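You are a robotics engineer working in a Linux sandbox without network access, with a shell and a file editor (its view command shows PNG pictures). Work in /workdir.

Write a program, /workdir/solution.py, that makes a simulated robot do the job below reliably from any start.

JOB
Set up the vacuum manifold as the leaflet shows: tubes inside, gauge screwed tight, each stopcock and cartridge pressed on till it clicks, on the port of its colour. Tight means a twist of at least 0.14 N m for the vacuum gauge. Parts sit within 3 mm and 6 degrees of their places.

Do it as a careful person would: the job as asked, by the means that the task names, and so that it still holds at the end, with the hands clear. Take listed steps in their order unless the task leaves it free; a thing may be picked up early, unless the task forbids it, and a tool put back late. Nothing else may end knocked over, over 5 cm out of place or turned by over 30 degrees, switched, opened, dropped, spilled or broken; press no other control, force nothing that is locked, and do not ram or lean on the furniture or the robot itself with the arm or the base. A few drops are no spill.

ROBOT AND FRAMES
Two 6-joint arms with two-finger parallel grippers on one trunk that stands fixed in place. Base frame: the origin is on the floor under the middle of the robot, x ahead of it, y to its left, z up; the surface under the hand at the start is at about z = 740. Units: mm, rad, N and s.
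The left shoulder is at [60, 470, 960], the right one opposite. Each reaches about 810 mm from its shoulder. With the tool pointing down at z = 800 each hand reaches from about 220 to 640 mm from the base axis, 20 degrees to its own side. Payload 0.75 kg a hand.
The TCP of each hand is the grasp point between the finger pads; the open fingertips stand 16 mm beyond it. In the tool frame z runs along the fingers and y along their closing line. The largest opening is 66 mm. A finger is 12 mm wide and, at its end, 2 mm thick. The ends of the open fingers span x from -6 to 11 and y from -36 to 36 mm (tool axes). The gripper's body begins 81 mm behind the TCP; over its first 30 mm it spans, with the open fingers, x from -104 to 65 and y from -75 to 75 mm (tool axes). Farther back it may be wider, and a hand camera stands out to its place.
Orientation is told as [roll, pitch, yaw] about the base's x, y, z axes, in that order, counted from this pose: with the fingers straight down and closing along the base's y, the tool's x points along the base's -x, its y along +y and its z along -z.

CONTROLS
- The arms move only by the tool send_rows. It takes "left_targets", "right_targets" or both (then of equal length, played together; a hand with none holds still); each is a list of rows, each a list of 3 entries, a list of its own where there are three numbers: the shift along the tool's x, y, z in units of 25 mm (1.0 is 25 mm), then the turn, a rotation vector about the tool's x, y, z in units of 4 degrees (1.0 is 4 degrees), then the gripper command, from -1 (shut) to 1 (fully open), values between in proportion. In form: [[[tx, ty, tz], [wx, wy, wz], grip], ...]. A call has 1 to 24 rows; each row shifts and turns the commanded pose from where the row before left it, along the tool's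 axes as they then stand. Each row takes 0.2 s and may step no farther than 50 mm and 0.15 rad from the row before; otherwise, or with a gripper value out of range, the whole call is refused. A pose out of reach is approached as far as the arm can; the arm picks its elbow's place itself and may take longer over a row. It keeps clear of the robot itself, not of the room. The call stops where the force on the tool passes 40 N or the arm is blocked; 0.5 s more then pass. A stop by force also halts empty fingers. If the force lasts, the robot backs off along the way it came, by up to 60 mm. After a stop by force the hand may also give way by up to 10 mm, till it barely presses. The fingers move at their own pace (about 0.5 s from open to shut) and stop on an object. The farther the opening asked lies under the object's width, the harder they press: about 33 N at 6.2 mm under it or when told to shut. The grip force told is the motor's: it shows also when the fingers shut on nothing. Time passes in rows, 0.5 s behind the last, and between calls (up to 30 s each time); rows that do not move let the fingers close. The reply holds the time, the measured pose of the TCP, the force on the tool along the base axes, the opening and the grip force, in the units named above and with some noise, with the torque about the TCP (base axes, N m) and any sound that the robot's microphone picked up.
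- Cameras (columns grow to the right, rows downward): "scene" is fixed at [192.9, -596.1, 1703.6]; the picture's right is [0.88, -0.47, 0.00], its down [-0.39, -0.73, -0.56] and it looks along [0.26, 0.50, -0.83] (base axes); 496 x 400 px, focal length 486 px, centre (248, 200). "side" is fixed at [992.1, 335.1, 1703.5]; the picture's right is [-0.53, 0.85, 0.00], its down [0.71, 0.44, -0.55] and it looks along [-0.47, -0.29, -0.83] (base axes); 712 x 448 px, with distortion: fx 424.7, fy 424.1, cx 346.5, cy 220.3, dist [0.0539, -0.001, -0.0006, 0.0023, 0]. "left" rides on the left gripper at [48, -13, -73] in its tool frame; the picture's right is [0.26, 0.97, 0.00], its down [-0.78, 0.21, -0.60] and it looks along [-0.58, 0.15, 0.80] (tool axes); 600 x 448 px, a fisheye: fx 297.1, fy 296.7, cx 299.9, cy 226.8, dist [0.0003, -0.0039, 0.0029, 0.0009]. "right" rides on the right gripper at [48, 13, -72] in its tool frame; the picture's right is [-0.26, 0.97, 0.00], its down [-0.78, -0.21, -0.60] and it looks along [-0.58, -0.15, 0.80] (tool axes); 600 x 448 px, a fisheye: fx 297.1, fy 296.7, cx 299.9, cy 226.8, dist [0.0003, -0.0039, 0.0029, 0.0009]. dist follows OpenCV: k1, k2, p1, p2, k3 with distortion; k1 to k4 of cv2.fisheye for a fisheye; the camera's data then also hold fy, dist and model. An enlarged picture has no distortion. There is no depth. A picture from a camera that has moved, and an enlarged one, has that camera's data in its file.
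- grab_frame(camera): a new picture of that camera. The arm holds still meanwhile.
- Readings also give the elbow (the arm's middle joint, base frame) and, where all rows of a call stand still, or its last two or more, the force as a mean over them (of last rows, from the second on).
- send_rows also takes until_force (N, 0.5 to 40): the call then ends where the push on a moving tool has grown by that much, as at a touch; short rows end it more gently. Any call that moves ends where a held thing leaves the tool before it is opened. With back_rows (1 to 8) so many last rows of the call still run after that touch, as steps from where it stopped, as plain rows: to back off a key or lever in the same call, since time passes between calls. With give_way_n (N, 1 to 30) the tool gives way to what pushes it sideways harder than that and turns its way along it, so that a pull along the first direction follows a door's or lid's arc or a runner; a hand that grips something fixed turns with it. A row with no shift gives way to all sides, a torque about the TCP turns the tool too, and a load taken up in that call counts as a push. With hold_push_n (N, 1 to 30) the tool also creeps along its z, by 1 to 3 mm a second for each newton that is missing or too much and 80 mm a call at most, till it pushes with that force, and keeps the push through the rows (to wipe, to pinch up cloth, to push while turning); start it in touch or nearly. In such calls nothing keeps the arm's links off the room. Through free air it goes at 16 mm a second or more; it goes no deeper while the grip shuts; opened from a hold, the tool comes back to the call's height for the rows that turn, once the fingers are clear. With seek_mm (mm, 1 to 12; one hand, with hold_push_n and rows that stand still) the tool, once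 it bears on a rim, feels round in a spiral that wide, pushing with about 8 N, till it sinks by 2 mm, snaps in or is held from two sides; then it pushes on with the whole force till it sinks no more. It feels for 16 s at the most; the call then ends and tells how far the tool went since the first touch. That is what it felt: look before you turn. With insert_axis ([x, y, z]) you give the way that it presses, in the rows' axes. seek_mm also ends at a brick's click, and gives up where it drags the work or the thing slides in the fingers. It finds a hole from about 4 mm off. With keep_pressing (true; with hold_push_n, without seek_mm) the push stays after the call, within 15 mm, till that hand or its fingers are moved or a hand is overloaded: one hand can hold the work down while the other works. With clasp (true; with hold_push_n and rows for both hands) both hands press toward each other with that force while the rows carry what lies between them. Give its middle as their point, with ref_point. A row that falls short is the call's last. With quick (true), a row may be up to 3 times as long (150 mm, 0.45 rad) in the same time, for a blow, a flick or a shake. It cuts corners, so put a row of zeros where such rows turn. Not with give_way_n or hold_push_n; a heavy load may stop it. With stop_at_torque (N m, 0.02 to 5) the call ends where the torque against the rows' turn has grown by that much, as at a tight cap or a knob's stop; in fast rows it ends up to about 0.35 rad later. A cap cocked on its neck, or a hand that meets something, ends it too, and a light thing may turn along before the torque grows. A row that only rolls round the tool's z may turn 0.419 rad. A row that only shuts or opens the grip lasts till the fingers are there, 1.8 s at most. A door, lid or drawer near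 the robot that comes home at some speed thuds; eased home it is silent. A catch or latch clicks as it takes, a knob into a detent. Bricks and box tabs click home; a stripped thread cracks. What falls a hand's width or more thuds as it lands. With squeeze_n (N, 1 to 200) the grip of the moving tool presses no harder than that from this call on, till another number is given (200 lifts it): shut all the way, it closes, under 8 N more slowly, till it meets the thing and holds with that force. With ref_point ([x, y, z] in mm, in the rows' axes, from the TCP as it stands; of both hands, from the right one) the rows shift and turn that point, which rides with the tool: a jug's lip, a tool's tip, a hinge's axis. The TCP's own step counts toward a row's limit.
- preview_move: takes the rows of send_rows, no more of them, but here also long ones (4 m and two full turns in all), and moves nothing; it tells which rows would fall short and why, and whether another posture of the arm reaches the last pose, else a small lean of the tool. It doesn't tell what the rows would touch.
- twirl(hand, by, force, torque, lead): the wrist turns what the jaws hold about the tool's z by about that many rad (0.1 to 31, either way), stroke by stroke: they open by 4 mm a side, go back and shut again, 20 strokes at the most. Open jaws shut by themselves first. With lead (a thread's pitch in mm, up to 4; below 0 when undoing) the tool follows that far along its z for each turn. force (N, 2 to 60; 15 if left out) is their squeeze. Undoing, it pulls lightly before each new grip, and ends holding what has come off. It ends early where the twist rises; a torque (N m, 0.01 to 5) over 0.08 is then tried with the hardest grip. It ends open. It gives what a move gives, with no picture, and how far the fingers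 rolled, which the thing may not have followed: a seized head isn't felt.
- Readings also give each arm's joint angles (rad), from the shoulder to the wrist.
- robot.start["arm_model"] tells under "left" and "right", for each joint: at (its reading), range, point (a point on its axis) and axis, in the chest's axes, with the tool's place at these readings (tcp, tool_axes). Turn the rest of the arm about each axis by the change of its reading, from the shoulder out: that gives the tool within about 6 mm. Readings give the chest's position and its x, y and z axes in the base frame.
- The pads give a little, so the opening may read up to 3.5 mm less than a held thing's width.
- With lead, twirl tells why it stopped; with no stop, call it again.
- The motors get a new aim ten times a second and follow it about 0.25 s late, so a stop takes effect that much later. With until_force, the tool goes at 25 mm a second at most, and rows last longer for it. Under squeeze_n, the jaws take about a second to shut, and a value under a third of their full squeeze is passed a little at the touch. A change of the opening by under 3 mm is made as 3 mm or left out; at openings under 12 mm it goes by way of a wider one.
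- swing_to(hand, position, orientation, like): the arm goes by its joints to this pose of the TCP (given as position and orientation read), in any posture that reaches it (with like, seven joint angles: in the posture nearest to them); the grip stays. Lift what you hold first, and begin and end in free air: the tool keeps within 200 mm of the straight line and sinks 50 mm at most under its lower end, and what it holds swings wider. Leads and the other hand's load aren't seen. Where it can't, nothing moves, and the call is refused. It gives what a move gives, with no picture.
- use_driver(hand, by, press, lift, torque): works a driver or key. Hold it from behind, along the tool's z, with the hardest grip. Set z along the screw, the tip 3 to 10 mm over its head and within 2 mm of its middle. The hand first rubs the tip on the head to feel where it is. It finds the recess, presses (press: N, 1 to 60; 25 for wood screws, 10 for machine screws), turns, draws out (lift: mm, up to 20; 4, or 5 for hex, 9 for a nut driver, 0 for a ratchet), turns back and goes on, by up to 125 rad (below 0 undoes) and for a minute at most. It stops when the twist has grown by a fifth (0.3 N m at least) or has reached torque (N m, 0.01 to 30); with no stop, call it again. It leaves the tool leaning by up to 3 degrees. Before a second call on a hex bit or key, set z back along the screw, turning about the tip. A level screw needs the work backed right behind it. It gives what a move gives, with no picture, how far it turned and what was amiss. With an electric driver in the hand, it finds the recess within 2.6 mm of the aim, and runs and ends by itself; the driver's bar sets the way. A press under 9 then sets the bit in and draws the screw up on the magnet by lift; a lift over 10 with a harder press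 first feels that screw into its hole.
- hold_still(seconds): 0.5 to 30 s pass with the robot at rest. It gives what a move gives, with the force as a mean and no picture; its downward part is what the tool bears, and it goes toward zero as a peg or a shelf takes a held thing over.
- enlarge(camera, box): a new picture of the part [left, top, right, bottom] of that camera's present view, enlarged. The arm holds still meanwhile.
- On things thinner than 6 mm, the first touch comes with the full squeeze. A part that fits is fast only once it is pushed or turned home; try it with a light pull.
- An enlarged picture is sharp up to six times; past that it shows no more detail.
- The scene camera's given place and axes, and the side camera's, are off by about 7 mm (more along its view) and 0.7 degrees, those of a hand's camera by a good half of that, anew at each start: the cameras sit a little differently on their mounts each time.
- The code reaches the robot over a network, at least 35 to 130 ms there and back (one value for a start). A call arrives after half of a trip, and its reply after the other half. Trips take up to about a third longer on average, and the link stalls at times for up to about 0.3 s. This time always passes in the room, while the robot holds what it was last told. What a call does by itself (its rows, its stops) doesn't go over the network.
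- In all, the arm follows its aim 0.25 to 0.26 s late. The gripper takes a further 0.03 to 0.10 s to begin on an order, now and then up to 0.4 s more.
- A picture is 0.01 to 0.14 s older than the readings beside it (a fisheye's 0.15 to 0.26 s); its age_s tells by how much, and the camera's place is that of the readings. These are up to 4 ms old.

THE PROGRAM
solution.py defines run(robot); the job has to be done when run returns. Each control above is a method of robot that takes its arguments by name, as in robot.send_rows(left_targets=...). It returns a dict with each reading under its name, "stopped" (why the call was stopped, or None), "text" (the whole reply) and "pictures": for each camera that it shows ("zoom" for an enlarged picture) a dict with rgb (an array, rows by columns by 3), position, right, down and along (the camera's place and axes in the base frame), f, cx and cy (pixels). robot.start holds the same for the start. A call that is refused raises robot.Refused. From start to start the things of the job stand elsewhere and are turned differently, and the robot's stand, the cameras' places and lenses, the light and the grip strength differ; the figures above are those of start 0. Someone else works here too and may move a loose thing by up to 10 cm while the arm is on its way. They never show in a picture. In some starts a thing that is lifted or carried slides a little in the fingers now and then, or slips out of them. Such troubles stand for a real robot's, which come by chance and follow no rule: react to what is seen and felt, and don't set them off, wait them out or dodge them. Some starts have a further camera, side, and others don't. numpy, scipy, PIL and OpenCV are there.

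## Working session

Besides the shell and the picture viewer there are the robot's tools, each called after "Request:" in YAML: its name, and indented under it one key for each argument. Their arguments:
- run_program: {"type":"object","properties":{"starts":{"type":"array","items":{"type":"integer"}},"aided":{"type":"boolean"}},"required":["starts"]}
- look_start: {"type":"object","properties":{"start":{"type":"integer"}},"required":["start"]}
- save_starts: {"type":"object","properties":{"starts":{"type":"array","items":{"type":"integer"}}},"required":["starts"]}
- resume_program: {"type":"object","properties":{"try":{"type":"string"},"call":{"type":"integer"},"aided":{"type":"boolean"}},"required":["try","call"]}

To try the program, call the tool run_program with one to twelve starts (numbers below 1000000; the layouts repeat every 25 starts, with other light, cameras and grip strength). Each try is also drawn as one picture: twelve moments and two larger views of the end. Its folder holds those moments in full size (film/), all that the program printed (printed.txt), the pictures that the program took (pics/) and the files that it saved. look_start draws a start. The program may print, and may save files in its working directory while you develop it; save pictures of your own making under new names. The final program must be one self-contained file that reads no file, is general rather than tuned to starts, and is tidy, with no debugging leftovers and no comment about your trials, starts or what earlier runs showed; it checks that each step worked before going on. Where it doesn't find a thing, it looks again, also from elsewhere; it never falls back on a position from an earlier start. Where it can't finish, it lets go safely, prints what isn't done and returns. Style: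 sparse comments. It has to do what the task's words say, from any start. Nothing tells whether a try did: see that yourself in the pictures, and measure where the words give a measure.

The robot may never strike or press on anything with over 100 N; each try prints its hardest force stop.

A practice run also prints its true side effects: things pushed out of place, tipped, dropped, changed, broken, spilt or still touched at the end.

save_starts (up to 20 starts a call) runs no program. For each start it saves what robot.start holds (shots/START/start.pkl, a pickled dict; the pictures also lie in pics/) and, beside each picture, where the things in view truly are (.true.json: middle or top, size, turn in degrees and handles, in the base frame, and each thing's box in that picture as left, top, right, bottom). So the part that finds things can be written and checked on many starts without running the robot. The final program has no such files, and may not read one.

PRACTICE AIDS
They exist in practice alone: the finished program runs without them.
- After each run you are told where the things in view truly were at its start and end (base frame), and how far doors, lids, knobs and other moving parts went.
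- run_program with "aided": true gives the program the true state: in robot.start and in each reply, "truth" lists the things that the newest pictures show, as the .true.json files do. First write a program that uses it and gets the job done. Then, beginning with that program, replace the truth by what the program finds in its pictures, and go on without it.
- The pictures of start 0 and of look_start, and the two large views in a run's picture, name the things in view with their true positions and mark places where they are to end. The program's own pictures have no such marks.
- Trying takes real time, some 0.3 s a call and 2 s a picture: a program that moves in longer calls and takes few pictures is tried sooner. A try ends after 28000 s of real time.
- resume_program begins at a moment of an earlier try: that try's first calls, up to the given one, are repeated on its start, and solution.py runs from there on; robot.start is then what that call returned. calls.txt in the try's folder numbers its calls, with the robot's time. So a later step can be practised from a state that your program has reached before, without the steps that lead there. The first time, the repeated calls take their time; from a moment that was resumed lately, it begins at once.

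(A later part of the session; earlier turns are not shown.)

```bash
cd /workdir && cat src/f_skills.py && sed -n 120,227p src/c_vision.py
```

```text
# ---------------------------------------------------------------- moving and looking

LOOKS = [(0, 0, 260), (-40, 0, 340), (60, 0, 340), (0, 90, 320), (0, -90, 320), (-40, 50, 240), (-40, -50, 240)]
SWEEP = np.array(list(itertools.product((280, 430, 580), range(-600, 601, 150))))


class Skills:
    """Moves and looks of both hands."""

    def __init__(self, robot):
        self.robot = robot
        self.left, self.right = self.arms = [Arm(robot, 'left'), Arm(robot, 'right')]
        self.room = Room(self.arms)

    def call(self, control, **arguments):
        try:
            reply = getattr(self.robot, control)(**arguments)
        except self.robot.Refused as refusal:
            raise Failed(f'{control} was refused: {refusal}') from None
        for arm in self.arms:
            arm.take(reply)
        if self.right.held and ('snap' in reply['text'] or 'click' in reply['text']):
            self.right.held.fast = True
        return reply

    def send(self, rows, **options):
        """Plays the rows of one hand or of both together."""
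        count = max(map(len, rows.values()))
        rows = {arm: mine + arm.still(count - len(mine)) for arm, mine in rows.items()}
        for first in range(0, count, 24):
            try:
                reply = self.call('send_rows', **{arm.side + '_targets': mine[first:first + 24]
                                                  for arm, mine in rows.items()}, **options)
                for arm in filter(lambda arm: arm.held, self.arms):
                    leaving = arm in rows and 'left the tool' in (reply['stopped'] or '')
                    if leaving or arm.gap >= 4:
                        arm.held.last = arm.place() @ arm.held.pose
                    if leaving or arm.gap < 4:
                        arm.held.lost = True
                        raise Lost(f'the {arm.held.name} has slipped out of the fingers')
                if reply['stopped']:
                    raise Stopped(reply['stopped'])
            except Failed:
                for arm in rows:
                    arm.aim = arm.felt_aim()
                raise

    def follow(self, arm, path, push=0.0, free=True):
        self.send({arm: arm.rows_along(path, push) + arm.still(1)})
        if free:
            arm.learn()

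    def slide(self, arm, goal, step=8.0, push=0.0, free=True):
        self.follow(arm, arm.line([arm.place(), goal], step), push, free)

    def settle(self, arm, goal, point=(0, 0, PINCH), tolerance=0.8, tries=6):
        """Corrects the pose till a point that rides with the tool is at its goal."""
        for _ in range(tries):
            here = arm.place()
            miss = apply(goal, point) - apply(here, point)
            if np.hypot(*miss[:2]) < tolerance and abs(miss[2]) < 2.5 and apart(here, goal)[1] < 0.015:
                return
            self.slide(arm, goal)

    def jaws(self, *openings, squeeze_n=200):
        """Sets the opening of each (arm, mm) with the joints' friction unloaded."""
        rows = {}
        for arm, opening in openings:
            rows[arm] = arm.rows_to(arm.lead(arm.q, 0.0))
            arm.grip, arm.push = opening, 0.0
            rows[arm] += arm.still(5 if squeeze_n == 200 else 8)
        self.send(rows, squeeze_n=squeeze_n)

    def travel(self, arm, goal, opening=None):
        """Goes to a pose by way of a height at which the hand and its load clear everything."""
        if arm.stretch(goal) > 600:
            raise Failed(f'the {arm.side} hand cannot reach {goal[:3, 3].round()}')
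        clearance, points = self.room.obstacles(), arm.outline(max(arm.gap, opening or 0))
        start = arm.place()
        enough = min(15, clearance(apply(start, points)) - 1, clearance(apply(goal, points)) - 1)
        best = -np.inf, None
        for rise in (0, 20, 45, 80, 130):
            top = max(start[2, 3], goal[2, 3]) + rise
            over, above = (self.raised(arm, T, top if rise else T[2, 3]) for T in (start, goal))
            a, b = arm.solve(over), arm.solve(above)
            count = int(max(apart(over, above)[0] / 22, np.abs(b - a).max() / 0.08)) + 2
            shares = np.linspace(0, 1, count + 1)[1:]
            path = [a + (b - a) * s for s in (shares + (1 - np.cos(np.pi * shares)) / 2) / 2]
            if rise:
                path = arm.line([start, over], 15) + path + arm.line([above, goal], 12)
            least = clearance(np.vstack([apply(arm.place(q), points) for q in path]))
            best = max(best, (least, path), key=lambda option: option[0])
            if least >= enough:
                break
        if best[0] < min(enough, 3):
            raise Failed(f'the {arm.side} hand has no clear way to {goal[:3, 3].round()}')
        if opening is not None:
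            arm.grip = opening
        self.follow(arm, best[1])

    @staticmethod
    def raised(arm, T, height):
        """The pose T at this height, drawn in toward the shoulder as far as needed to reach it."""
        high = shift(z=height - T[2, 3]) @ T
        inward = unit((arm.shoulder - apply(high, arm.wrist)) * [1, 1, 0])
        for _ in range(40):
            if arm.stretch(high) <= max(590, arm.stretch(T)) + 0.01:
                break
            high = shift(*4 * inward) @ high
        return high

    @staticmethod
    def home(arm):
        return tool(0, 0, arm.shoulder * [1, 0.9, 1] + [270, 0, 30])

    def park(self, arm):
        self.travel(arm, self.home(arm))

    def picture(self, arm, points=None):
        """A view of the hand's camera, enlarged round some points (in the camera's frame) if any are given."""
        if points is None:
            picture = self.robot.grab_frame(camera=arm.side)['pictures'][arm.side]
        else:
            size = arm.fisheye.size
            pixels = arm.fisheye.project(points).clip(0, size)
            low, high = pixels.min(0), pixels.max(0)
            side = np.clip((high - low).max() + 30, 120, size[1])
            corner = np.clip((low + high - side) / 2, 0, size - side)
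            box = [int(corner[0]), int(corner[1]), int(corner[0] + side), int(corner[1] + side)]
            picture = self.robot.enlarge(camera=arm.side, box=box)['pictures']['zoom']
        view = View(picture, arm.place() @ arm.lens)
        view.blockers.append((hand_solids(arm.gap), inv(arm.lens), 0.8))
        return view

    def calibrate_lens(self, arm):
        """Finds where the camera sits on the hand from the outline of the open fingers."""
        shape, X = finger_edges(arm.gap), inv(arm.lens)
        view = self.picture(arm, apply(X, shape.points))
        view.blockers = []
        guesses = [X @ shift(*step) for step in itertools.product(np.arange(-20, 21, 2.0), repeat=3)]
        fits = [Fit(view, shape, guess, (8, 0.005), floor=8) for guess in best_guesses(view, shape, X, guesses, 8)]
        fit = max(fits, key=lambda fit: fit.score)
        if fit.score > 0.8:
            arm.flange = arm.flange @ arm.lens @ fit.X
            arm.lens = inv(fit.X)
        return fit.score > 0.8

    def look_pose(self, arm, point, distance, tilts=(0, 12, 24, 36)):
        """A pose from which the point is seen past the fingertips."""
        sight = arm.lens[:3, 3] + distance * unit(np.array([-0.33, -0.006 * arm.lens[1, 3], 0.94]))
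        headings = (0, 20, -20, 45, -45, 80, -80) if tilts[0] == 0 else arm.bearing(point) + np.array([-15, 0, 15])
        poses = [tool(heading, tilt, point) @ shift(*-sight) for tilt in tilts for heading in headings]
        return next((T for T in poses if arm.ease(T) > 0.4), max(poses, key=arm.ease))

    def add_blockers(self, arm, view, target):
        blockers = [(thing.shape(), inv(view.camera) @ thing.pose, 1.0)
                    for thing in self.room.standing() if thing is not target]
        if arm.held:
            blockers.append((arm.held.cover, inv(arm.lens) @ arm.held.pose, 1.0))
        view.blockers = view.blockers[:1] + blockers

    @staticmethod
    def paints(view, X, rack):
        """Colours of the parts in a rack, by their keys."""
        eye, colours = inv(X)[:3, 3], {}
        for key, (kind, position) in rack.parts.items():
            if kind is not GAUGE:
                z, radius, _ = kind.bands[0]
                toward = np.degrees(np.arctan2(eye[1] - position[1], eye[0] - position[0]))
                points = np.array([apply(shift(*position) @ spin(toward + a), [radius, 0, z + dz])
                                   for a in (-45, -20, 0, 20, 45) for dz in (-1.5, 0, 1.5)])
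                points = points[~rack.shape(key).hides(points, eye, 0.3)]
                colours[key] = view.colour(apply(X, points)) if len(points) > 4 else None
        return colours

    def colours(self, view, thing, X):
        """The colours in sight of the lid's ports or of the parts in a rack."""
        colours = {} if thing is self.room.carrier else self.paints(view, X, thing)
        if thing is self.room.lid and not thing.parts:
            rings = [Shape().ring(PORT_TOP, 6.5, x, y).points for x, y in PORTS]
            colours = {i: view.colour(apply(X, ring)) for i, ring in enumerate(rings)}
        return {key: colour for key, colour in colours.items() if colour is not None}

    @staticmethod
    def plausible(view, thing, fit, least):
        T = view.camera @ fit.X
        return fit.score > least and fit.count >= 60 and lean_of(T) < 8 and abs(T[2, 3] - thing.height) < 22

    def hunt(self, arm, view, thing, centre, radius, yaws):
        """Searches a view for the thing near a point; gives the fit, or None."""
        self.add_blockers(arm, view, thing)
        shape = thing.shape()
        fits = [Fit(view, shape, inv(view.camera) @ T, (15, 0.06))
                for T in search(view, shape, thing.height, centre, radius, yaws)]
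        for fit in sorted(fits, key=lambda fit: -fit.score * fit.share ** 0.5):
            if fit.share > 0.55 and self.plausible(view, thing, fit, 0.6):
                fit = best_slot(view, shape, fit, thing.pitch)
                vivid = [saturation(colour) > 0.3 for colour in self.colours(view, thing, fit.X).values()]
                painted = not vivid or (np.mean(vivid) >= 0.5) == (thing is not self.room.tubes)
                if fit.score > 0.68 and painted and self.room.vacant(thing, view.camera @ fit.X):
                    return fit
        return None

    def survey(self, arm, things, points):
        """Looks at one point after the other till all the things are found."""
        for point, least in zip(points, np.linspace(0.8, 0.7, len(points))):
            missing = [thing for thing in things if thing.spot is None]
            if not missing:
                return
            self.travel(arm, self.look_pose(arm, [*point, TABLE], 340))
            view = self.picture(arm)
            for thing in missing:
                yaws = np.arange(-90 - thing.turns / 2, -90 + thing.turns / 2, 3.0)
                fit = self.hunt(arm, view, thing, point, 160, yaws)
                if fit:
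                    thing.put(view.camera @ fit.X)
                    self.room.record(arm, thing, fit)
                    view.camera = arm.place() @ arm.lens
            for thing in missing:
                if thing.spot is not None and self.look_at(arm, thing, *LOOKS[0], least) is None:
                    self.room.forget(thing)

    def measure(self, arm, thing, view=None, blockers=(), pitch=0, least=0.66):
        """The thing's pose as the hand sees it from where it is, or None if it is not near its place."""
        if thing.fallen:
            return self.close_up(arm, thing, thing.pose, 0.25, nearly(thing.pose, (-0.1, 0, 0.1)))
        shape = thing.shape()
        if view is None:
            view = self.picture(arm, apply(inv(arm.place() @ arm.lens) @ thing.pose, shape.points))
        self.add_blockers(arm, view, thing)
        view.blockers += blockers
        along = 51 if thing is self.room.tank else 15
        moves = [range(-along, along + 1, 3), range(-15, 16, 3), [0], [0], [0], (-0.05, 0, 0.05)]
        fit = best_slot(view, shape, refit(view, shape, inv(view.camera) @ thing.pose, (5, 0.025), moves), pitch)
        if not self.plausible(view, thing, fit, least):
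            return None
        self.room.record(arm, thing, fit)
        seen = arm.place() @ arm.lens @ fit.X
        far, angle = apart(seen, thing.pose)
        if far > 4 or angle > 0.03:
            self.room.sightings.pop()
            self.room.put(thing, seen)
            self.room.record(arm, thing, fit)
        for key, colour in self.colours(view, thing, fit.X).items():
            thing.hues[key] = thing.hues.get(key, 0) + saturation(colour) ** 2 * np.exp(1j * hue(colour))
        return arm.place() @ arm.lens @ fit.X

    def fit_fallen(self, view, thing, groups, plane):
        """Fits of a fallen thing near the likeliest poses of each group, the best first."""
        fits = [Fit(view, thing.body, inv(view.camera) @ T, (9, 0.17), frame=thing.middle)
                for poses in groups for T in scan(view, thing.body, poses, plane)]
        fits = [fit for fit in fits if self.room.possible(thing, view.camera[:3, 3], view.camera @ fit.X)]
        merits = [(fit.score - 0.45) * fit.total * thing.credit(view, fit.X) * (fit.share > 0.25) for fit in fits]
        return [fits[i] for i in np.argsort(merits)[::-1] if merits[i] > 0]

    def close_up(self, arm, thing, T, least, *turns):
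        """Tries a fallen thing in each set of turns at several depths near the pose T; gives its pose, or None."""
        middle = (T @ thing.middle)[:3, 3]
        view = self.picture(arm, apply(inv(arm.place() @ arm.lens), 2 * apply(T, thing.body.points) - middle))
        self.add_blockers(arm, view, thing)
        places = [middle + share * (middle - view.camera[:3, 3]) for share in np.linspace(-0.09, 0.09, 7)]
        groups = [[shift(*place) @ R @ inv(thing.middle) for R in some] for place in places for some in turns]
        fits = self.fit_fallen(view, thing, groups, view.camera)
        if not fits or fits[0].score < 0.65 or fits[0].count < 40 or fits[0].share < least:
            return None
        thing.put(view.camera @ fits[0].X)
        return thing.pose

    def find_fallen(self, arm, thing):
        """Searches round the place of the fall, and looks closely at the likeliest finds; gives the thing's pose."""
        tiles = np.array(list(itertools.product(range(-150, 151, 50), repeat=2)))
        fall = (thing.pose @ thing.middle)[:2, 3]
        for centre in [fall, *SWEEP[np.argsort(np.linalg.norm(SWEEP - fall, axis=1))]]:
            look = self.look_pose(arm, [*centre, TABLE + 50], 270)
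            if arm.ease(look) < 0:
                continue
            self.travel(arm, look, OPEN)
            view, places = self.picture(arm), []
            groups = [self.room.lying(thing, place) for place in centre + tiles]
            for fit in self.fit_fallen(view, thing, groups, np.eye(4)):
                T = view.camera @ fit.X
                place = (T @ thing.middle)[:2, 3]
                if len(places) < 3 and all(np.linalg.norm(place - other) > 25 for other in places):
                    places.append(place)
                    turns = thing.rests(), nearly(T, np.linspace(-0.3, 0.3, 5))
                    if self.close_up(arm, thing, T, 0.6, *turns) is not None:
                        return thing.pose
        raise Failed(f'the {thing.name} is not found after its fall')

    def look_at(self, arm, thing, dx, dy, distance, least=0.66):
        """Looks at the whole thing from above and searches for it if it has been moved; gives its pose, or None."""
        centre, middle = thing.spot[:2], thing.height + 0.6 * thing.body.points[:, 2].max()
        self.travel(arm, self.look_pose(arm, [centre[0] + dx, centre[1] + dy, middle], distance),
                    None if arm.held else OPEN)
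        seen = self.measure(arm, thing, pitch=thing.pitch, least=least)
        if seen is not None:
            return seen
        view = self.picture(arm)
        fit = self.hunt(arm, view, thing, centre, 150, thing.spot[3] + np.arange(-60, 61, 3.0))
        if not fit:
            return None
        before = thing.pose
        self.room.put(thing, view.camera @ fit.X)
        seen = self.measure(arm, thing, least=least)
        if seen is None:
            self.room.put(thing, before)
        return seen

    def locate(self, arm, thing, enough=lambda: True):
        """Looks at the thing from one side after the other till it is seen well enough."""
        if thing.fallen:
            return self.find_fallen(arm, thing)
        for look in LOOKS:
            seen = self.look_at(arm, thing, *look)
            if seen is not None and enough():
                return seen
        raise Failed(f'the {thing.name} is not seen well')


    half = int(radius / cell) + pad
    grid = np.stack(np.meshgrid(*[np.arange(-half, half + 1) * cell + c for c in centre[:2]]), -1)
    keep = (shape.dirs[:, 2] == 0) & (shape.points[:, 2] > 1) & ~shape.hides(shape.points, np.array([0, 0, 1e4]), -0.3)
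    keep = np.flatnonzero(keep)[::max(1, keep.sum() // 130)]
    points, dirs, weights = shape.points[keep], shape.dirs[keep], shape.weights[keep].tolist()
    maps = {}
    for z in np.unique(points[:, 2]):
        plane = apply(inv(view.camera), np.dstack([grid, np.full(grid.shape[:2], height + z)]))
        seen = view.sees(plane[::4, ::4].reshape(-1, 3)).reshape(plane[::4, ::4].shape[:2]).astype(np.float32)
        seen = cv2.erode(cv2.resize(seen, grid.shape[1::-1]), np.ones((5, 5)))
        maps[z] = edge_maps(view.sample(view.project(plane))) * seen
    width = 2 * (half - pad) + 1
    found = []
    for yaw in yaws:
        cells = np.round(apply(spin(yaw), points)[:, :2] / cell).astype(int) + pad
        bins = direction_bins(apply(spin(yaw + 90), dirs))
        total = sum(weight * maps[z][k, j:j + width:2, i:i + width:2]
                    for z, k, (i, j), weight in zip(points[:, 2], bins, cells, weights))
        for _ in range(3):
            j, i = np.unravel_index(total.argmax(), total.shape)
            found.append((total[j, i], *grid[2 * j + pad, 2 * i + pad], yaw))
            total[max(j - 4, 0):j + 5, max(i - 4, 0):i + 5] = -np.inf
    best = []
    for _, x, y, yaw in sorted(found, reverse=True):
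        if len(best) < count and all(np.hypot(x - a, y - b) > 15 or abs(wrap(yaw - c)) > 8 for a, b, c in best):
            best.append((x, y, yaw))
    return [shift(x, y, height) @ spin(yaw) for x, y, yaw in best]


def scan(view, shape, poses, plane, count=3, reach=28):
    """Slides each of many poses in the room along a frame's x and y; gives those whose edges then fit best."""
    back, axes, found = inv(view.camera), plane[:3, :2].T, []
    size = np.ptp(shape.points, axis=0).max() * view.focal[0] / np.linalg.norm((back @ poses[len(poses) // 2])[:3, 3])
    scale = min(90 / size, 1)
    maps = edge_maps(cv2.resize(view.image, None, fx=scale, fy=scale, interpolation=cv2.INTER_AREA), 10.0)
    maps = np.pad(maps, ((0, 0), (reach, reach), (reach, reach)))
    for T in poses:
        _, pixels, normals, weights, share = view.edges(shape, back @ T)
        if share > 0.25 and len(pixels) > 10:
            marks = list(zip(weights, direction_bins(normals), (pixels * scale).astype(int)))[::len(pixels) // 80 + 1]
            total = sum(weight * maps[k, j:j + 2 * reach + 1:2, i:i + 2 * reach + 1:2] for weight, k, (i, j) in marks)
            here, *beside = scale * view.project(apply(back, T[:3, 3] + np.vstack([[0, 0, 0], axes])))
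            step = 2 * np.array(np.unravel_index(total.argmax(), total.shape))[::-1] - reach
            found.append((total.max() / len(marks) ** 0.8, shift(*np.linalg.solve((beside - here).T, step) @ axes) @ T))
    return [T for _, T in sorted(found, key=lambda option: -option[0])[:count]]


def best_guesses(view, shape, X, guesses, count):
    """Of many poses of a shape near X, those whose edges fall best on the picture's."""
    maps = np.pad(edge_maps(cv2.pyrDown(view.image), 10.0), ((0, 0), (1, 1), (1, 1)))
    points, _, normals, weights, _ = view.edges(shape, X)
    bins, merits = direction_bins(normals), []
    for guess in guesses:
        i, j = (view.project(apply(guess, points)) / 2 + 1.5).astype(int).clip(0, np.array(maps.shape[:0:-1]) - 1).T
        merits.append(maps[bins, j, i] @ weights)
    return [guesses[i] for i in np.argsort(merits)[::-1][:count]]


def refit(view, shape, X, sigma, moves, frame=np.eye(4)):
    """The best fit near X; long edges alone can hold a fit at a wrong place, so the moves round it are tried too."""
    fit, centre = Fit(view, shape, X, sigma, frame=frame), X
    moves = np.array([frame @ twist(move) @ inv(frame) for move in itertools.product(*moves)])
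    for _ in range(2):
        if fit.score > 0.92:
            break
        guesses = best_guesses(view, shape, centre, centre @ moves, 4)
        fits = [fit] + [Fit(view, shape, guess, sigma, (7, 5, 4, 3, 3), frame) for guess in guesses]
        most = max(fit.total for fit in fits)
        merits = [(fit.score - 0.4) * fit.total / most - 0.003 * apart(fit.X @ frame, X @ frame)[0] for fit in fits]
        fit = fits[np.argmax(merits)]
        centre = fit.X
    return fit


def best_slot(view, shape, fit, pitch):
    """A row of like parts also fits fairly well some places along or end for end, so those poses are compared."""
    others = [Fit(view, shape, fit.X @ spin(yaw) @ shift(x=i * pitch), (5, 0.025))
              for yaw in (0, 180) for i in range(-3, 4) if pitch and fit.score < 0.9]
    better = [other for other in others if other.score > fit.score + 0.05 and other.count > 1.05 * fit.count]
    return max([fit] + better, key=lambda fit: fit.score)


def lever_turn(view, X):
    """How far a stopcock is turned from the pose X, by where its grey lever hides its body; None if that is unclear."""
    eye = inv(X)[:3, 3]
    angle, z = np.meshgrid(np.arctan2(eye[1], eye[0]) + np.arcsin(np.linspace(-0.9, 0.9, 48)), np.linspace(10, 33, 30))
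    points = np.c_[7 * np.cos(angle.ravel()), 7 * np.sin(angle.ravel()), z.ravel()]
    points = points[view.sees(apply(X, points))]
    if len(points) < 300:
        return None
    rgb = view.sample(view.project(apply(X, points))[None], view.rgb)[0] + 4
    tints = rgb / rgb.sum(1, keepdims=True) - 1 / 3
    body = np.median(tints, axis=0)
    grey = np.clip(1 - 2 * tints @ body / (body @ body + 1e-9), -0.5, 0.5)
    turns = np.arange(-50, 50.1, 0.5)
    merits = [LEVER.hides(apply(spin(-turn), points), apply(spin(-turn), eye), 0) @ grey for turn in turns]
    merits = np.convolve(merits, np.hanning(11) / 5, 'same')
    return turns[merits.argmax()] if merits.max() > max(0.7 * grey.clip(0).sum(), 15) else None


def saturation(rgb):
    return 1 - (rgb.min() + 4) / (rgb.max() + 4)


def hue(rgb):
    return np.arctan2(np.sqrt(3) * (rgb[1] - rgb[2]), 2 * rgb[0] - rgb[1] - rgb[2])
```

```bash
cd /workdir && cat src/e_room.py && cat tmp/slotsol.py && cat lg.sh && ls runs | tail -20 && df -h . | tail -1
```

```text
# ---------------------------------------------------------------- the room

class Thing:
    """A thing with the parts that stand in it; spot is its x, y, z and yaw. It stands level unless it has fallen."""

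    def __init__(self, name, body, turns=360, pitch=0):
        self.name, self.body, self.turns, self.pitch = name, body, turns, pitch
        self.parts, self.slots, self.hues, self.order = {}, {}, {}, None
        self.spot = self.last = self.origin = None
        self.height, self.carried, self.fallen = TABLE, False, False
        self.middle = shift(z=(body.points[:, 2].max() + body.points[:, 2].min()) / 2)

    @property
    def pose(self):
        return self.last if self.fallen else shift(*self.spot[:3]) @ spin(self.spot[3])

    def put(self, T):
        self.spot, self.last = np.array([T[0, 3], T[1, 3], self.height, yaw_of(T), self.height]), T

    def stand(self, T, height):
        self.height, self.carried, self.fallen = height, False, False
        self.put(T)

    def drop(self, T):
        self.height, self.carried, self.fallen = TABLE, False, True
        self.put(T)

    def rests(self):
        """The ways in which it may lie turned after a fall."""
        tilts = [tip(lean) for lean in (0, -10, 10, -22, 22)] + [spin(90) @ tip(lean) @ spin(-90) for lean in (-20, 20)]
        return [spin(self.spot[3] + yaw) @ tilt for yaw in range(-32, 33, 8) for tilt in tilts]

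    def credit(self, view, X):
        return 1.0

    def shape(self, without=None):
        shape = Shape().add(self.body)
        for key, (kind, position) in self.parts.items():
            if key != without:
                shape.add(kind.shape, *position)
        return shape

    def fill(self, kind):
        self.slots.update({(kind.name, i): (kind, (x, 0, kind.foot)) for i, x in enumerate(kind.slots)})
        self.parts = dict(self.slots)
        return self


class Part(Thing):
    """A part that is out of its rack."""

    def __init__(self, kind):
        super().__init__(kind.name, kind.shape)
        self.kind = kind

    def rests(self):
        return [tip(0), tip(180)] + [spin(yaw) @ tip(lean) for yaw in range(0, 360, 12) for lean in (52, 90)]

    def credit(self, view, X):
        """Tells the part from other things, and one end from the other, by which of its bands show colour."""
        credit = 1.0
        for z, radius, vivid in self.kind.bands:
            ring = Shape(1).ring(z, radius).points
            ring = ring[~self.body.hides(ring, inv(X)[:3, 3], -2)] * [0.85, 0.85, 1]
            colour = view.colour(apply(X, ring)) if len(ring) > 10 else None
            credit *= 0.7 if colour is None else (saturation(colour) > 0.25) == vivid
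        return credit


class Held:
    """What a hand holds: the thing, where it stood, its pose in the tool's frame, and the point that is pinched."""

    def __init__(self, thing, origin, held_pose, point, corners):
        self.thing, self.name, self.shape = thing, thing.name, thing.body
        self.pose, self.point, self.corners = held_pose, point, corners
        self.origin, self.last, self.cover, self.fast, self.lost = origin, origin, thing.body.opaque(), False, False


class Room:
    """What is known of the things, and the sightings from which their places and the arms' errors are estimated."""

    def __init__(self, arms):
        self.arms, self.sightings = arms, []
        self.tank = Thing('tank', tank_shape(), 180)
        self.carrier = Thing('tube carrier', carrier_shape(), 360, 35)
        self.lid = Thing('lid', lid_shape(), 360, 35)
        self.tubes = Thing('tube rack', rack_shape(-105, 105, 32.5), 180, 40).fill(TUBE)
        self.cocks = Thing('stopcock rack', rack_shape(-103, 167, 16), 360, 40).fill(STOPCOCK).fill(GAUGE)
        self.cartridges = Thing('cartridge rack', rack_shape(-105, 105, 27.6), 180, 40).fill(CARTRIDGE)
        self.things = [self.tank, self.carrier, self.lid, self.cocks, self.cartridges, self.tubes]
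        self.part = None  # the part that is out of its rack and not yet in its place

    def standing(self):
        things = self.things + [self.part] * bool(self.part and self.part.fallen)
        return [thing for thing in things if thing.spot is not None and not thing.carried]

    def lying(self, thing, place):
        """Poses in which a fallen thing may lie at this place: on the table, or in or on the tank."""
        turns = [R @ inv(thing.middle) for R in thing.rests()]
        by_tank = (np.abs(apply(inv(self.tank.pose), [*place, 0])[:2]) < [150, 80]).all()
        return [shift(*place, TABLE + support - apply(R, thing.body.points)[:, 2].min()) @ R
                for R in turns for support in ((5, 45, 85, 120) if by_tank else [0])]

    def stack(self):
        """The tank and what is set into it."""
        return [thing for thing in self.standing() if thing is self.tank or thing.height > TABLE]

    def put(self, thing, T):
        """Notes the new place of a thing, and of those that go with it."""
        for other in self.stack() if thing in self.stack() else [thing]:
            other.put(T)

    def forget(self, thing):
        self.sightings = [sighting for sighting in self.sightings if sighting[2] is not thing.spot]
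        thing.spot, thing.hues = None, {}

    def vacant(self, thing, T):
        """Whether the thing could stand at T without running through another."""
        middle = apply(T, [(x, 0, 0) for x in (-80, 0, 80)])
        return not any((np.abs(apply(inv(other.pose), middle)[:, :2]) < [100, 30]).all(1).any()
                       for other in self.standing() if other is not thing and other.height == thing.height)

    def possible(self, thing, eye, T):
        """Whether a fallen thing can lie at T: over the table, and not in line with a like part in its place."""
        sight = unit((T @ thing.middle)[:3, 3] - eye)
        return apply(T, thing.body.points)[:, 2].min() > TABLE - 14 and all(
            np.linalg.norm(np.cross((other.pose @ shift(*position) @ thing.middle)[:3, 3] - eye, sight)) > 9
            for other in self.standing() for kind, position in other.parts.values() if kind.shape is thing.body)

    def obstacles(self, skip=(), without=None):
        """A function that tells how near some points come to the table and to the things."""
        solids = [(inv(thing.pose), thing.shape(without)) for thing in self.standing() if thing not in skip]

        def clearance(points, table=True):
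            least = points[:, 2].min() - TABLE if table else np.inf
            for T, shape in solids:
                local = apply(T, points)
                near = local[(np.abs(local - [20, 0, 60]) < [200, 110, 130]).all(1)]
                if len(near):
                    least = min(least, shape.distance(near))
            return least
        return clearance

    def record(self, arm, thing, fit):
        spread = np.linalg.inv(fit.info + np.diag([1e-4] * 3 + [1] * 3)) + np.diag([1.0] * 3 + [0.003 ** 2] * 3)
        self.sightings = self.sightings[-89:] + [(arm, arm.q.copy(), thing.spot, fit.X, np.linalg.inv(spread))]
        self.calibrate()

    def calibrate(self):
        spots = list({id(spot): spot for _, _, spot, _, _ in self.sightings}.values())
        column = {id(spot): 12 * len(self.arms) + 4 * i for i, spot in enumerate(spots)}
        sigma = np.r_[([0.015] * 6 + [4.0] * 3 + [0.025] * 3) * len(self.arms), [1e3, 1e3, 1.5, 1e2] * len(spots)]
        for round_ in range(4):
            state = [np.r_[arm.offsets, untwist(arm.flange)] for arm in self.arms]
            state += [[0, 0, spot[2] - spot[4], 0] for spot in spots]
            normal, pull = np.diag(sigma ** -2), -np.concatenate(state) / sigma ** 2
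            for arm, q, spot, X, weight in self.sightings:
                T, axes, pivots = arm.chain(q + arm.offsets)
                T = T @ arm.flange
                stand = shift(*spot[:3]) @ spin(spot[3])
                error = untwist(inv(T @ arm.lens @ X) @ stand)
                turns = np.vstack([axes, np.zeros((3, 3)), T[:3, :3].T])
                moves = np.cross(turns, spot[:3] - np.vstack([pivots, np.tile(T[:3, 3], (6, 1))]))
                moves[6:9] = T[:3, :3].T
                turns = np.vstack([-turns, np.zeros((3, 3)), np.radians(UP)])
                moves = np.vstack([-moves, np.eye(3), np.zeros(3)])
                slopes = np.c_[moves @ stand[:3, :3], turns @ stand[:3, :3]]
                if round_:
                    weight = weight / (1 + error @ weight @ error / 12)
                index = np.r_[12 * self.arms.index(arm) + np.arange(12), column[id(spot)] + np.arange(4)]
                normal[np.ix_(index, index)] += slopes @ weight @ slopes.T
                pull[index] -= slopes @ weight @ error
            step = np.linalg.solve(normal, pull)
            for i, arm in enumerate(self.arms):
                arm.offsets = arm.offsets + step[12 * i:12 * i + 6]
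                arm.flange = arm.flange @ twist(step[12 * i + 6:12 * i + 12])
            for spot in spots:
                spot[:4] += step[column[id(spot)]:column[id(spot)] + 4]


import sys; sys.path.insert(0,'/workdir')
from dev import *
import dev
PLAN={'draw_tank':'tank','put_carrier':'carrier','put_tube1':'tubes','put_tube2':'tank','put_tube4':'tubes','put_lid':'lid','put_gauge':'cocks',
      'put_cock0':'tank','put_cock2':'cocks','put_cock4':'cocks','put_cartridge1':'cartridges','put_cartridge2':'tank','put_cartridge4':'cartridges'}
R={}
_att=Job.attempt
def attempt(job,step,*a):
    n=N.get('stepname'); room=job.room
    key=next((k for k in PLAN if k.rstrip('01234')+''.join(map(str,a))==k and getattr(job,k.rstrip('01234'))==step),None)
    if key:
        t=getattr(room,PLAN[key]); rng=R['rng']
        k=rng.choice([-2,-1,1,2]); d=k*(t.pitch or 35)+rng.uniform(-5,5)
        log('SHIFT',t.name,round(d)); room.put(t,t.pose@shift(x=d))
        if t is room.tank and job.berth is not None: job.berth=t.pose
    return _att(job,step,*a)
Job.attempt=attempt
def run(robot):
    R['rng']=np.random.default_rng(int(robot.start['pictures']['scene']['rgb'].sum()))
    steps(Job(Proxy(robot)),ALL)
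#!/bin/bash
# usage: lg.sh [run prefix] [width]
d=$(ls -d /workdir/runs/${1:-}* | tail -1)
sed 's/ bias.*//; s/array//g; s/  */ /g; s/\[ /[/g; s/ \]/]/g' $d/log.txt | cut -c1-${2:-200}
062_start152
062_start153
062_start154
062_start155
062_start156
062_start157
062_start158
062_start159
062_start160
062_start162
062_start170
063_start158
064_start127
064_start139
064_start145
064_start158
065_start127
065_start139
065_start145
065_start158
/dev/vda        252G   42G   40G  51% /
```

```bash
cd /workdir && cat dev.py | head -150; grep -n "Trying\|SHIFT\|stop\|Stopped" runs/065_start127/log.txt | cut -c1-200 | head -60
```

```text
"""Development harness: logging, overlays and checkpoints around core.py."""
import json, sys, os, time, pickle, traceback, numpy as np, cv2
import core
from core import *
np.set_printoptions(precision=1,suppress=True,linewidth=200,legacy='1.25')
N={'call':0,'pic':0}
def overlay(view,shape,X,im=None,k=1):
    if im is None: im=cv2.resize(view.rgb[...,::-1].astype(np.uint8),None,fx=k,fy=k,interpolation=cv2.INTER_CUBIC)
    P,uv,n,w,sh=view.edges(shape,X)
    if len(P):
        off,f=view.nearest_edge(uv,n,3,2.0)
        for p,o,g in zip(uv,off,f): cv2.circle(im,tuple((((p+.5)*k-.5)*16).astype(int)),18,(0,255,0) if g and abs(o)<1.1 else (0,0,255),-1,cv2.LINE_AA,4)
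    return im
def save(name,im):
    os.makedirs('ov',exist_ok=True); cv2.imwrite(f"ov/{N['call']:03d}_{name}.jpg",im,[1,90])
class Proxy:
    def __init__(s,robot): s.r=robot; s.start=robot.start; s.Refused=robot.Refused
    def __getattr__(s,k):
        f=getattr(s.r,k)
        def g(**kw):
            N['call']+=1
            r=f(**kw)
            if k in('enlarge','grab_frame') and 'truth' in r: N['truth']=r['truth']; print(json.dumps([N['call'],r['truth']]),file=open('truth.txt','a'))
            extra=[l for l in r['text'].split('\n') if l and not l.startswith(('stops so far','time_s','left_','right_','chest','left joints','right joints')) and k not in('enlarge','grab_frame')]
            if extra or r.get('stopped'): log('  >>',k,r.get('stopped'),'|',' / '.join(extra)[:400])
            return r
        return g
def log(*a): print(f"[{N['call']}]",*a,file=open('log.txt','a'),flush=True)
def wrapm(cls,name,after):
    f=getattr(cls,name)
    def g(s,*a,**k):
        t=time.process_time(); r=f(s,*a,**k); after(s,r,time.process_time()-t,*a,**k); return r
    setattr(cls,name,g)
_init=Fit.__init__
def finit(s,view,shape,X,*a,**k):
    _init(s,view,shape,X,*a,**k); s.view,s.shape,s.X0=view,shape,X; N.setdefault('fits',[]).append(s); N['fits']=N['fits'][-30:]
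Fit.__init__=finit
_refit=core.refit
def refit2(*a,**k):
    f=_refit(*a,**k); N['last']=f; N.setdefault('refits',[]).append(f); N['refits']=N['refits'][-3:]; return f
core.refit=refit2
_bs=core.best_slot
def bs2(view,shape,fit,pitch):
    f=_bs(view,shape,fit,pitch); N['slot']=f
    if f is not fit: log('SLOT switch %.2f -> %.2f'%(fit.score,f.score))
    return f
core.best_slot=bs2
def bestfit(view=None):
    v=view or N['fits'][-1].view; sh=N['fits'][-1].shape
    return max([f for f in N['fits'] if f.view is v and f.shape is sh],key=lambda f:f.score)
def a_lens(s,r,t,arm):
    f=bestfit(); log('lens',arm.side,r,'%.2f'%f.score,arm.lens[:3,3],np.degrees(rotvec(arm.lens[:3,:3])),'%.1fs'%t); save('lens',overlay(f.view,f.shape,f.X))
def a_hunt(s,r,t,arm,view,thing,*a):
    fs=[f for f in N['fits'] if f.view is view and f.shape is N['fits'][-1].shape]
    log('hunt',arm.side,thing.name,None if r is None else ((view.camera@r.X)[:3,3],round(yaw_of(view.camera@r.X),1),'lean %.1f'%lean_of(view.camera@r.X),'%.2f %.2f'%(r.score,r.share)),'all',' '.join('%.2f/%.2f'%(f.score,f.share) for f in fs),'%.1fs'%t)
    log('   best',[(round(f.score,2),round(lean_of(view.camera@f.X)),round((view.camera@f.X)[2,3]),[round(float(saturation(c)),2) for c in s.colours(view,thing,f.X).values()]) for f in sorted(fs,key=lambda f:-f.score*f.share**.5)[:1]])
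    f=r or bestfit(view); save('hunt_'+thing.name.replace(' ','_'),overlay(view,f.shape,f.X))
def a_measure(s,r,t,arm,thing,*a,**k):
    f=N['last'] if thing.fallen else N['slot']; d=untwist(inv(N['pred'])@f.X)
    log('measure',arm.side,thing.name,'FAIL' if r is None else (r[:3,3],round(yaw_of(r),1),'lean %.1f'%lean_of(r)),'sc %.2f sh %.2f n %d'%(f.score,f.share,f.count),'d',d[:3],np.degrees(d[3:]),'%.1fs'%t)
    save(thing.name.replace(' ','_'),overlay(f.view,f.shape,f.X)); dump(thing.name,f,thing.parts)
_m=Skills.measure
def m2(s,arm,thing,*a,**k):
    N['pred']=inv(arm.place()@arm.lens)@thing.pose; return _m(s,arm,thing,*a,**k)
Skills.measure=m2
wrapm(Skills,'calibrate_lens',a_lens); wrapm(Skills,'hunt',a_hunt); wrapm(Skills,'measure',a_measure)
def a_move(name):
    def f(s,r,t,arm,goal,*a,**k):
        h=arm.place(); log(name,arm.side,goal[:3,3],'miss',h[:3,3]-goal[:3,3],'%.1f deg'%np.degrees(apart(h,goal)[1]),'gap',arm.gap,'str %.0f'%arm.stretch(goal),'q5 %.2f'%arm.q[4],'bias',arm.bias*1000)
    return f
for n in ('travel','slide'): wrapm(Skills,n,a_move(n))
def report(job):
    for arm in job.arms: log('calib',arm.side,np.degrees(arm.offsets),arm.flange[:3,3],np.degrees(rotvec(arm.flange[:3,:3])))
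    for t in job.room.things: log('thing',t.name,t.spot)
def checkpoint(job,name):
    rb=job.robot; job.robot=None
    for a in job.arms: a.robot=None
    keep={k:job.__dict__.pop(k) for k in ('view','fit') if k in job.__dict__}
    pickle.dump((N['call'],job),open(f'ck_{name}.pkl','wb'))
    job.robot=rb; job.__dict__.update(keep); log('checkpoint',name)
def restore(robot,f):
    N['call'],job=pickle.load(open(f,'rb')); job.robot=Proxy(robot)
    kinds={k.name:k for k in (TUBE,STOPCOCK,CARTRIDGE,GAUGE)}
    for t,b in zip(job.room.things,Room(job.arms).things):
        t.__dict__.setdefault('hues',{}); t.body=b.body; t.parts,t.slots=[{k:(kinds[v[0].name],v[1]) for k,v in p.items()} for p in (t.parts,t.slots)]
    return job
def a_inspect(s,r,t,arm,*a,**k):
    f=N['last']; H=arm.held.pose if r else arm.lens@f.X; d=untwist(inv(N['held'])@H); p=apply(H,arm.held.point)
    log('inspect',arm.held.name,r,'sc %.2f sh %.2f n %d'%(f.score,f.share,f.count),'pinch',p,'tip d',H[:3,3]-N['held'][:3,3],'rot',np.degrees(N['held'][:3,:3]@d[3:]),'lean %.1f'%lean_of(arm.place()@H),'gap',arm.gap,'%.1fs'%t)
    save('held_'+arm.held.name.replace(' ','_'),overlay(f.view,f.shape,f.X)); dump('held_'+arm.held.name,f,{})
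_i=Handling.inspect
def i2(s,arm,*a,**k):
    N['held']=arm.held.pose.copy(); return _i(s,arm,*a,**k)
Handling.inspect=i2
wrapm(Handling,'inspect',a_inspect)
def frc(arm): return np.array(arm.reply.get(arm.side+'_mean force') or arm.reply[arm.side+'_contact_force'])
def a_lower(s,r,t,arm,goal,height,push=0,**k):
    d=untwist(inv(goal)@arm.place()@arm.held.pose); log('lower to',round(height,1),'push',push,'got',d[:3],np.degrees(d[3:]),'F',frc(arm),'gap',arm.gap)
wrapm(Handling,'lower',a_lower)
wrapm(Skills,'jaws',lambda s,r,t,*a,**k:log('jaws',[(x.side,o,x.gap,x.reply[x.side+'_grasp_force'],x.place()[:3,3]) for x,o in a]))
wrapm(Job,'tank_place',lambda s,r,t:log('tank_place',r[:3,3],yaw_of(r),'%.1fs'%t))
wrapm(Job,'take',lambda s,r,t,*a:log('took',a[1],'%.1fs'%t))
_lt=core.lever_turn
def lt2(*a):
    r=_lt(*a); log('lever',r); return r
core.lever_turn=lt2
_rg=Job.regain
def rg2(s):
    log('RETRY',repr(sys.exc_info()[1])); checkpoint(s,'retry%d'%N['call'])
    names=[a.held.name for a in s.arms if a.held]; _rg(s)
    if N.get('aided'): log('TRUTH',[(k[:18],v['centre'],v['tilt'],v['yaw']) for k,v in truth(s.robot).items() if any(n in k for n in names+['tank'])])
Job.regain=rg2
wrapm(Job,'read_colours',lambda s,r,t,*a:log('colours',np.degrees(np.angle(r)),np.abs(r)*100))
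def steps(job,names):
    N['aided']='truth' in job.robot.start
    try:
        for n in names:
            log('=====',n); p=n.split(':'); job.attempt(getattr(job,p[0]),*map(int,p[1:])); checkpoint(job,n.replace(':',''))
    except Exception: log(traceback.format_exc()); print('AT',n,N['call'],traceback.format_exc()[-200:]); job.give_up()
    report(job); judge(job)

_l=Arm.learn
def l2(s):
    print(s.side,s.load,*s.q,*s.sense,*(s.angles(s.aim)-s.lead(s.q,0*s.sense)+s.bias),file=open('learn.txt','a')); _l(s)
Arm.learn=l2
def a_watch(s,r,t):
    arm=s.left; f=N['refits'][-2]
    log('watch held sc %.2f n %d'%(f.score,f.count),'FAIL' if r is None else (untwist(inv(r)@arm.place()@arm.held.pose)*[1,1,1,57,57,57],'vs tank',untwist(inv(s.room.tank.pose)@r)*[1,1,1,57,57,57]))
    if r is not None: log('raw',untwist(inv(level(arm.place()@arm.held.pose@inv(f.X)@N['slot'].X))@arm.place()@arm.held.pose)[:3])
    im=overlay(f.view,s.room.tank.shape(),N['last'].X); f.view.blockers=f.view.blockers[:1]; save('watch',overlay(f.view,f.shape,f.X,im))
wrapm(Job,'watch',a_watch)

_s=Skills.send
def s2(s,rows,**k):
    _s(s,rows,**k)
    for a in rows:
        aim=a.aim; g=a.felt_aim()
        print(N['call'],a.side,a.load,a.push,*a.q,*(g[:3,3]-aim[:3,3]),*rotvec(g[:3,:3]@aim[:3,:3].T),*(a.angles(g)-a.angles(aim)),*a.sense,file=open('drift.txt','a'))
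Skills.send=s2

def a_roll(s,r,t,goal,*a,**k):
    arm=s.right; T=inv(goal)@arm.place()@arm.held.pose; log('roll',T[:3,3],'q6 %.2f'%arm.q[5],'F',frc(arm),'Tz',s.twist_felt(),'gap',arm.gap)
wrapm(Job,'roll',a_roll)
wrapm(Job,'match',lambda s,r,t,*a:log('match',r,np.degrees(np.angle(s.port_hues)),np.degrees(np.angle([a[0].hues[k] for k in r]))))

def dump(name,f,parts):
    if not N.get('dump'): return
    v=f.view; os.makedirs('pk',exist_ok=True)
    pic=dict(rgb=v.rgb.astype(np.uint8),f=v.focal[0],fy=v.focal[1],cx=v.centre[0]+.5,cy=v.centre[1]+.5,dist=v.dist,model='fisheye' if v.dist is not None else '')
    pickle.dump((pic,v.camera,v.blockers[:1],f.X,{k:p[1] for k,p in parts.items()}),open(f"pk/{N['call']:03d}_{name.replace(' ','_')}.pkl",'wb'))
32:[24] hunt right stopcock rack (array([ 400.4, -237.5,  749.4]), -78.8, 'lean 2.0', '0.74 1.00') all 0.74/1.00 0.51/1.00 0.58/1.00 0.51/1.00 0.54/1.00 0.44/1.00 0.35/1.00 0.25/1.00 0.33/1.00 0.45/1.
39:[26] measure right stopcock rack (array([ 394. , -238.2,  740. ]), -79.1, 'lean 0.3') sc 0.91 sh 0.82 n 514 d [-2.9  0.7 -0.3] [ 0.8 -0.1  0.1] 1.0s
52:[35] SHIFT tank -68
102:[79] SHIFT tube carrier -36
316:[267] SHIFT tube rack 44
347:[296] SHIFT tank -34
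422:[371] SHIFT tube rack 41
527:[476] SHIFT lid -68
566:[511] SHIFT stopcock rack 79
572:[516] measure right stopcock rack (array([ 393.1, -245.4,  740.6]), -79.5, 'lean 0.2') sc 0.84 sh 0.53 n 335 d [-78.1  -0.4   0.7] [0.  0.3 0.1] 2.6s
574:[518] measure right stopcock rack (array([ 393.2, -245. ,  740.1]), -79.6, 'lean 0.2') sc 0.89 sh 0.84 n 516 d [-0.5  0.2 -0.1] [ 0.2  0.2 -0.1] 2.7s
576:[520] measure right stopcock rack (array([ 393.5, -245.3,  739.3]), -79.6, 'lean 0.1') sc 0.89 sh 0.77 n 392 d [ 0.1  0.3 -1. ] [-0.1 -0.1 -0. ] 2.5s
579:[523] measure right stopcock rack (array([ 393.8, -245.2,  739.5]), -79.6, 'lean 0.2') sc 0.92 sh 0.53 n 329 d [-0.1  0.5 -0.4] [-0.2 -0.1 -0. ] 0.9s
620:[570] SHIFT tank 73
622:[572] measure right stopcock rack (array([ 392.8, -245.3,  740. ]), -79.6, 'lean 0.3') sc 0.91 sh 0.79 n 389 d [-0.4 -0.4  0.1] [ 0.3  0.2 -0. ] 0.9s
624:[574] measure right stopcock rack (array([ 392.8, -245.2,  739.5]), -79.7, 'lean 0.5') sc 0.91 sh 0.75 n 384 d [-0.4 -0.3 -0.5] [ 0.5 -0.1 -0.2] 0.9s
626:[576] measure right stopcock rack (array([ 392.7, -245.1,  739.9]), -79.5, 'lean 0.1') sc 0.87 sh 0.81 n 348 d [-0.3 -0.1  0. ] [0.  0.1 0. ] 2.4s
628:[578] measure right stopcock rack (array([ 392.7, -244.5,  740.7]), -79.5, 'lean 0.3') sc 0.91 sh 0.59 n 320 d [-0.8  0.2  0.8] [0.3 0.2 0. ] 0.8s
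630:[580] measure right stopcock rack (array([ 392.2, -245.1,  739.4]), -79.6, 'lean 0.4') sc 0.93 sh 0.98 n 496 d [-0.3 -0.6 -0.4] [ 0.4  0.1 -0. ] 0.2s
632:[580] match [('stopcock', 2), ('stopcock', 4), ('stopcock', 0), ('stopcock', 1), ('stopcock', 3)] [   2.1   55.5  124.3 -132.1  -85.9] [   1.6   51.7  125.5 -133.4  -87.4]
634:[583] measure right stopcock rack (array([ 392.5, -244.9,  740. ]), -79.5, 'lean 0.3') sc 0.92 sh 0.82 n 313 d [-0.3 -0.   0.2] [ 0.2 -0.2  0. ] 0.2s
637:[586] measure right stopcock rack (array([ 392.7, -244.8,  740. ]), -79.7, 'lean 0.3') sc 0.86 sh 0.67 n 251 d [-0.4  0.2  0.2] [-0.1 -0.3 -0.2] 0.8s
645:[593] inspect stopcock True sc 0.87 sh 0.66 n 55 pinch [ 0.3 -0.1 11.7] tip d [-0.2 -0.2 -0.3] rot [-0.1  0.2 -0.5] lean 0.5 gap 12.9 0.4s
646:[593] took ('stopcock', 2) 1.7s
649:[596] inspect stopcock True sc 0.89 sh 0.66 n 56 pinch [ 0.3 -0.1 11.7] tip d [ 0.  0. -0.] rot [-0.3 -0.1 -0.4] lean 0.3 gap 12.9 0.3s
656:[601] inspect stopcock True sc 0.89 sh 0.67 n 57 pinch [ 0.3 -0.1 11.7] tip d [ 0. -0.  0.] rot [-0.2  0.  -0.5] lean 0.1 gap 12.9 0.3s
660:[604] inspect stopcock True sc 0.81 sh 0.67 n 51 pinch [ 0.4 -0.1 11.7] tip d [ 0. -0. -0.] rot [ 0. -0. -0.] lean 0.3 gap 12.9 0.3s
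665:[608] inspect stopcock True sc 0.86 sh 0.68 n 55 pinch [ 0.5 -0.1 11.5] tip d [ 0.2 -0.  -0.2] rot [ 0.1  0.2 -0. ] lean 0.5 gap 12.9 0.4s
667:[610] inspect stopcock True sc 0.86 sh 0.69 n 56 pinch [ 0.5 -0.1 11.5] tip d [-0.  -0.   0.1] rot [ 0. -0. -0.] lean 0.1 gap 12.9 0.4s
675:[617] measure right stopcock rack (array([ 392.1, -245.6,  740. ]), -79.5, 'lean 0.3') sc 0.92 sh 0.88 n 384 d [ 0.  -0.8  0. ] [-0.1 -0.3  0.1] 0.8s
678:[620] measure right stopcock rack (array([ 392.5, -244.6,  739.6]), -79.5, 'lean 0.4') sc 0.88 sh 0.51 n 190 d [-0.9 -0.1 -0.4] [ 0.1 -0.4  0.1] 0.7s
682:[623] inspect stopcock True sc 0.90 sh 0.62 n 45 pinch [ 0.5 -0.1 11.5] tip d [ 0.8  0.1 -0.5] rot [-1.   0.2 -1.2] lean 0.9 gap 12.6 0.3s
683:[623] took ('stopcock', 4) 2.0s
686:[626] inspect stopcock True sc 0.94 sh 0.60 n 46 pinch [ 0.6 -0.1 11.5] tip d [ 0.1 -0.1 -0. ] rot [0.4 0.1 0.4] lean 0.1 gap 12.6 0.3s
690:[629] inspect stopcock True sc 0.96 sh 0.60 n 47 pinch [ 0.6 -0.1 11.6] tip d [-0.1  0.1  0.1] rot [-0.6 -0.1 -0.8] lean 0.4 gap 12.6 0.3s
697:[635] inspect stopcock True sc 0.98 sh 0.62 n 49 pinch [ 0.7 -0.1 11.4] tip d [ 0.1 -0.  -0.2] rot [0.3 0.1 0.4] lean 0.3 gap 12.6 0.2s
704:[639] SHIFT stopcock rack -84
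705:[641]   >> send_rows stopped in row 23 (right hand): the force on the tool passed its limit at 56 N (the readings are from after the stop); the commanded pose is now the measured one | stopped in 
706:[641] RETRY Stopped('stopped in row 23 (right hand): the force on the tool passed its limit at 56 N (the readings are from after the stop); the commanded pose is now the measured one')
711:[648]   >> send_rows stopped in row 9 (right hand): the force on the tool passed its limit at 46 N (the readings are from after the stop); the commanded pose is now the measured one | stopped in r
712:[648] RETRY Stopped('stopped in row 9 (right hand): the force on the tool passed its limit at 46 N (the readings are from after the stop); the commanded pose is now the measured one')
717:[655]   >> send_rows stopped in row 8 (right hand): the force on the tool passed its limit at 40 N (the readings are from after the stop); the commanded pose is now the measured one | stopped in r
718:[655] RETRY Stopped('stopped in row 8 (right hand): the force on the tool passed its limit at 40 N (the readings are from after the stop); the commanded pose is now the measured one')
723:[662]   >> send_rows stopped in row 9 (right hand): the force on the tool passed its limit at 50 N (the readings are from after the stop); the commanded pose is now the measured one | stopped in r
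724:[662] RETRY Stopped('stopped in row 9 (right hand): the force on the tool passed its limit at 50 N (the readings are from after the stop); the commanded pose is now the measured one')
729:[669]   >> send_rows stopped in row 10 (right hand): the force on the tool passed its limit at 60 N (the readings are from after the stop); the commanded pose is now the measured one | stopped in 
768:    raise Stopped(reply['stopped'])
769:core.Stopped: stopped in row 10 (right hand): the force on the tool passed its limit at 60 N (the readings are from after the stop); the commanded pose is now the measured one
771:[669] RETRY Stopped('stopped in row 10 (right hand): the force on the tool passed its limit at 60 N (the readings are from after the stop); the commanded pose is now the measured one')
783:[678] thing stopcock rack [ 377.6 -162.9  740.   -79.6  740. ]
789:[682] judge red stopcock [-1.3 -1.7 -0.5] 1.0
791:[682] judge yellow stopcock [-1.1 -1.4 -0.5] 2.0
793:[682] judge green stopcock [ 211.7   60.  -123.5] 5.0
795:[682] judge blue stopcock [ 216.3   63.9 -123.5] 5.0
797:[682] judge purple stopcock [ 260.5   70.7 -123.5] 5.0
```

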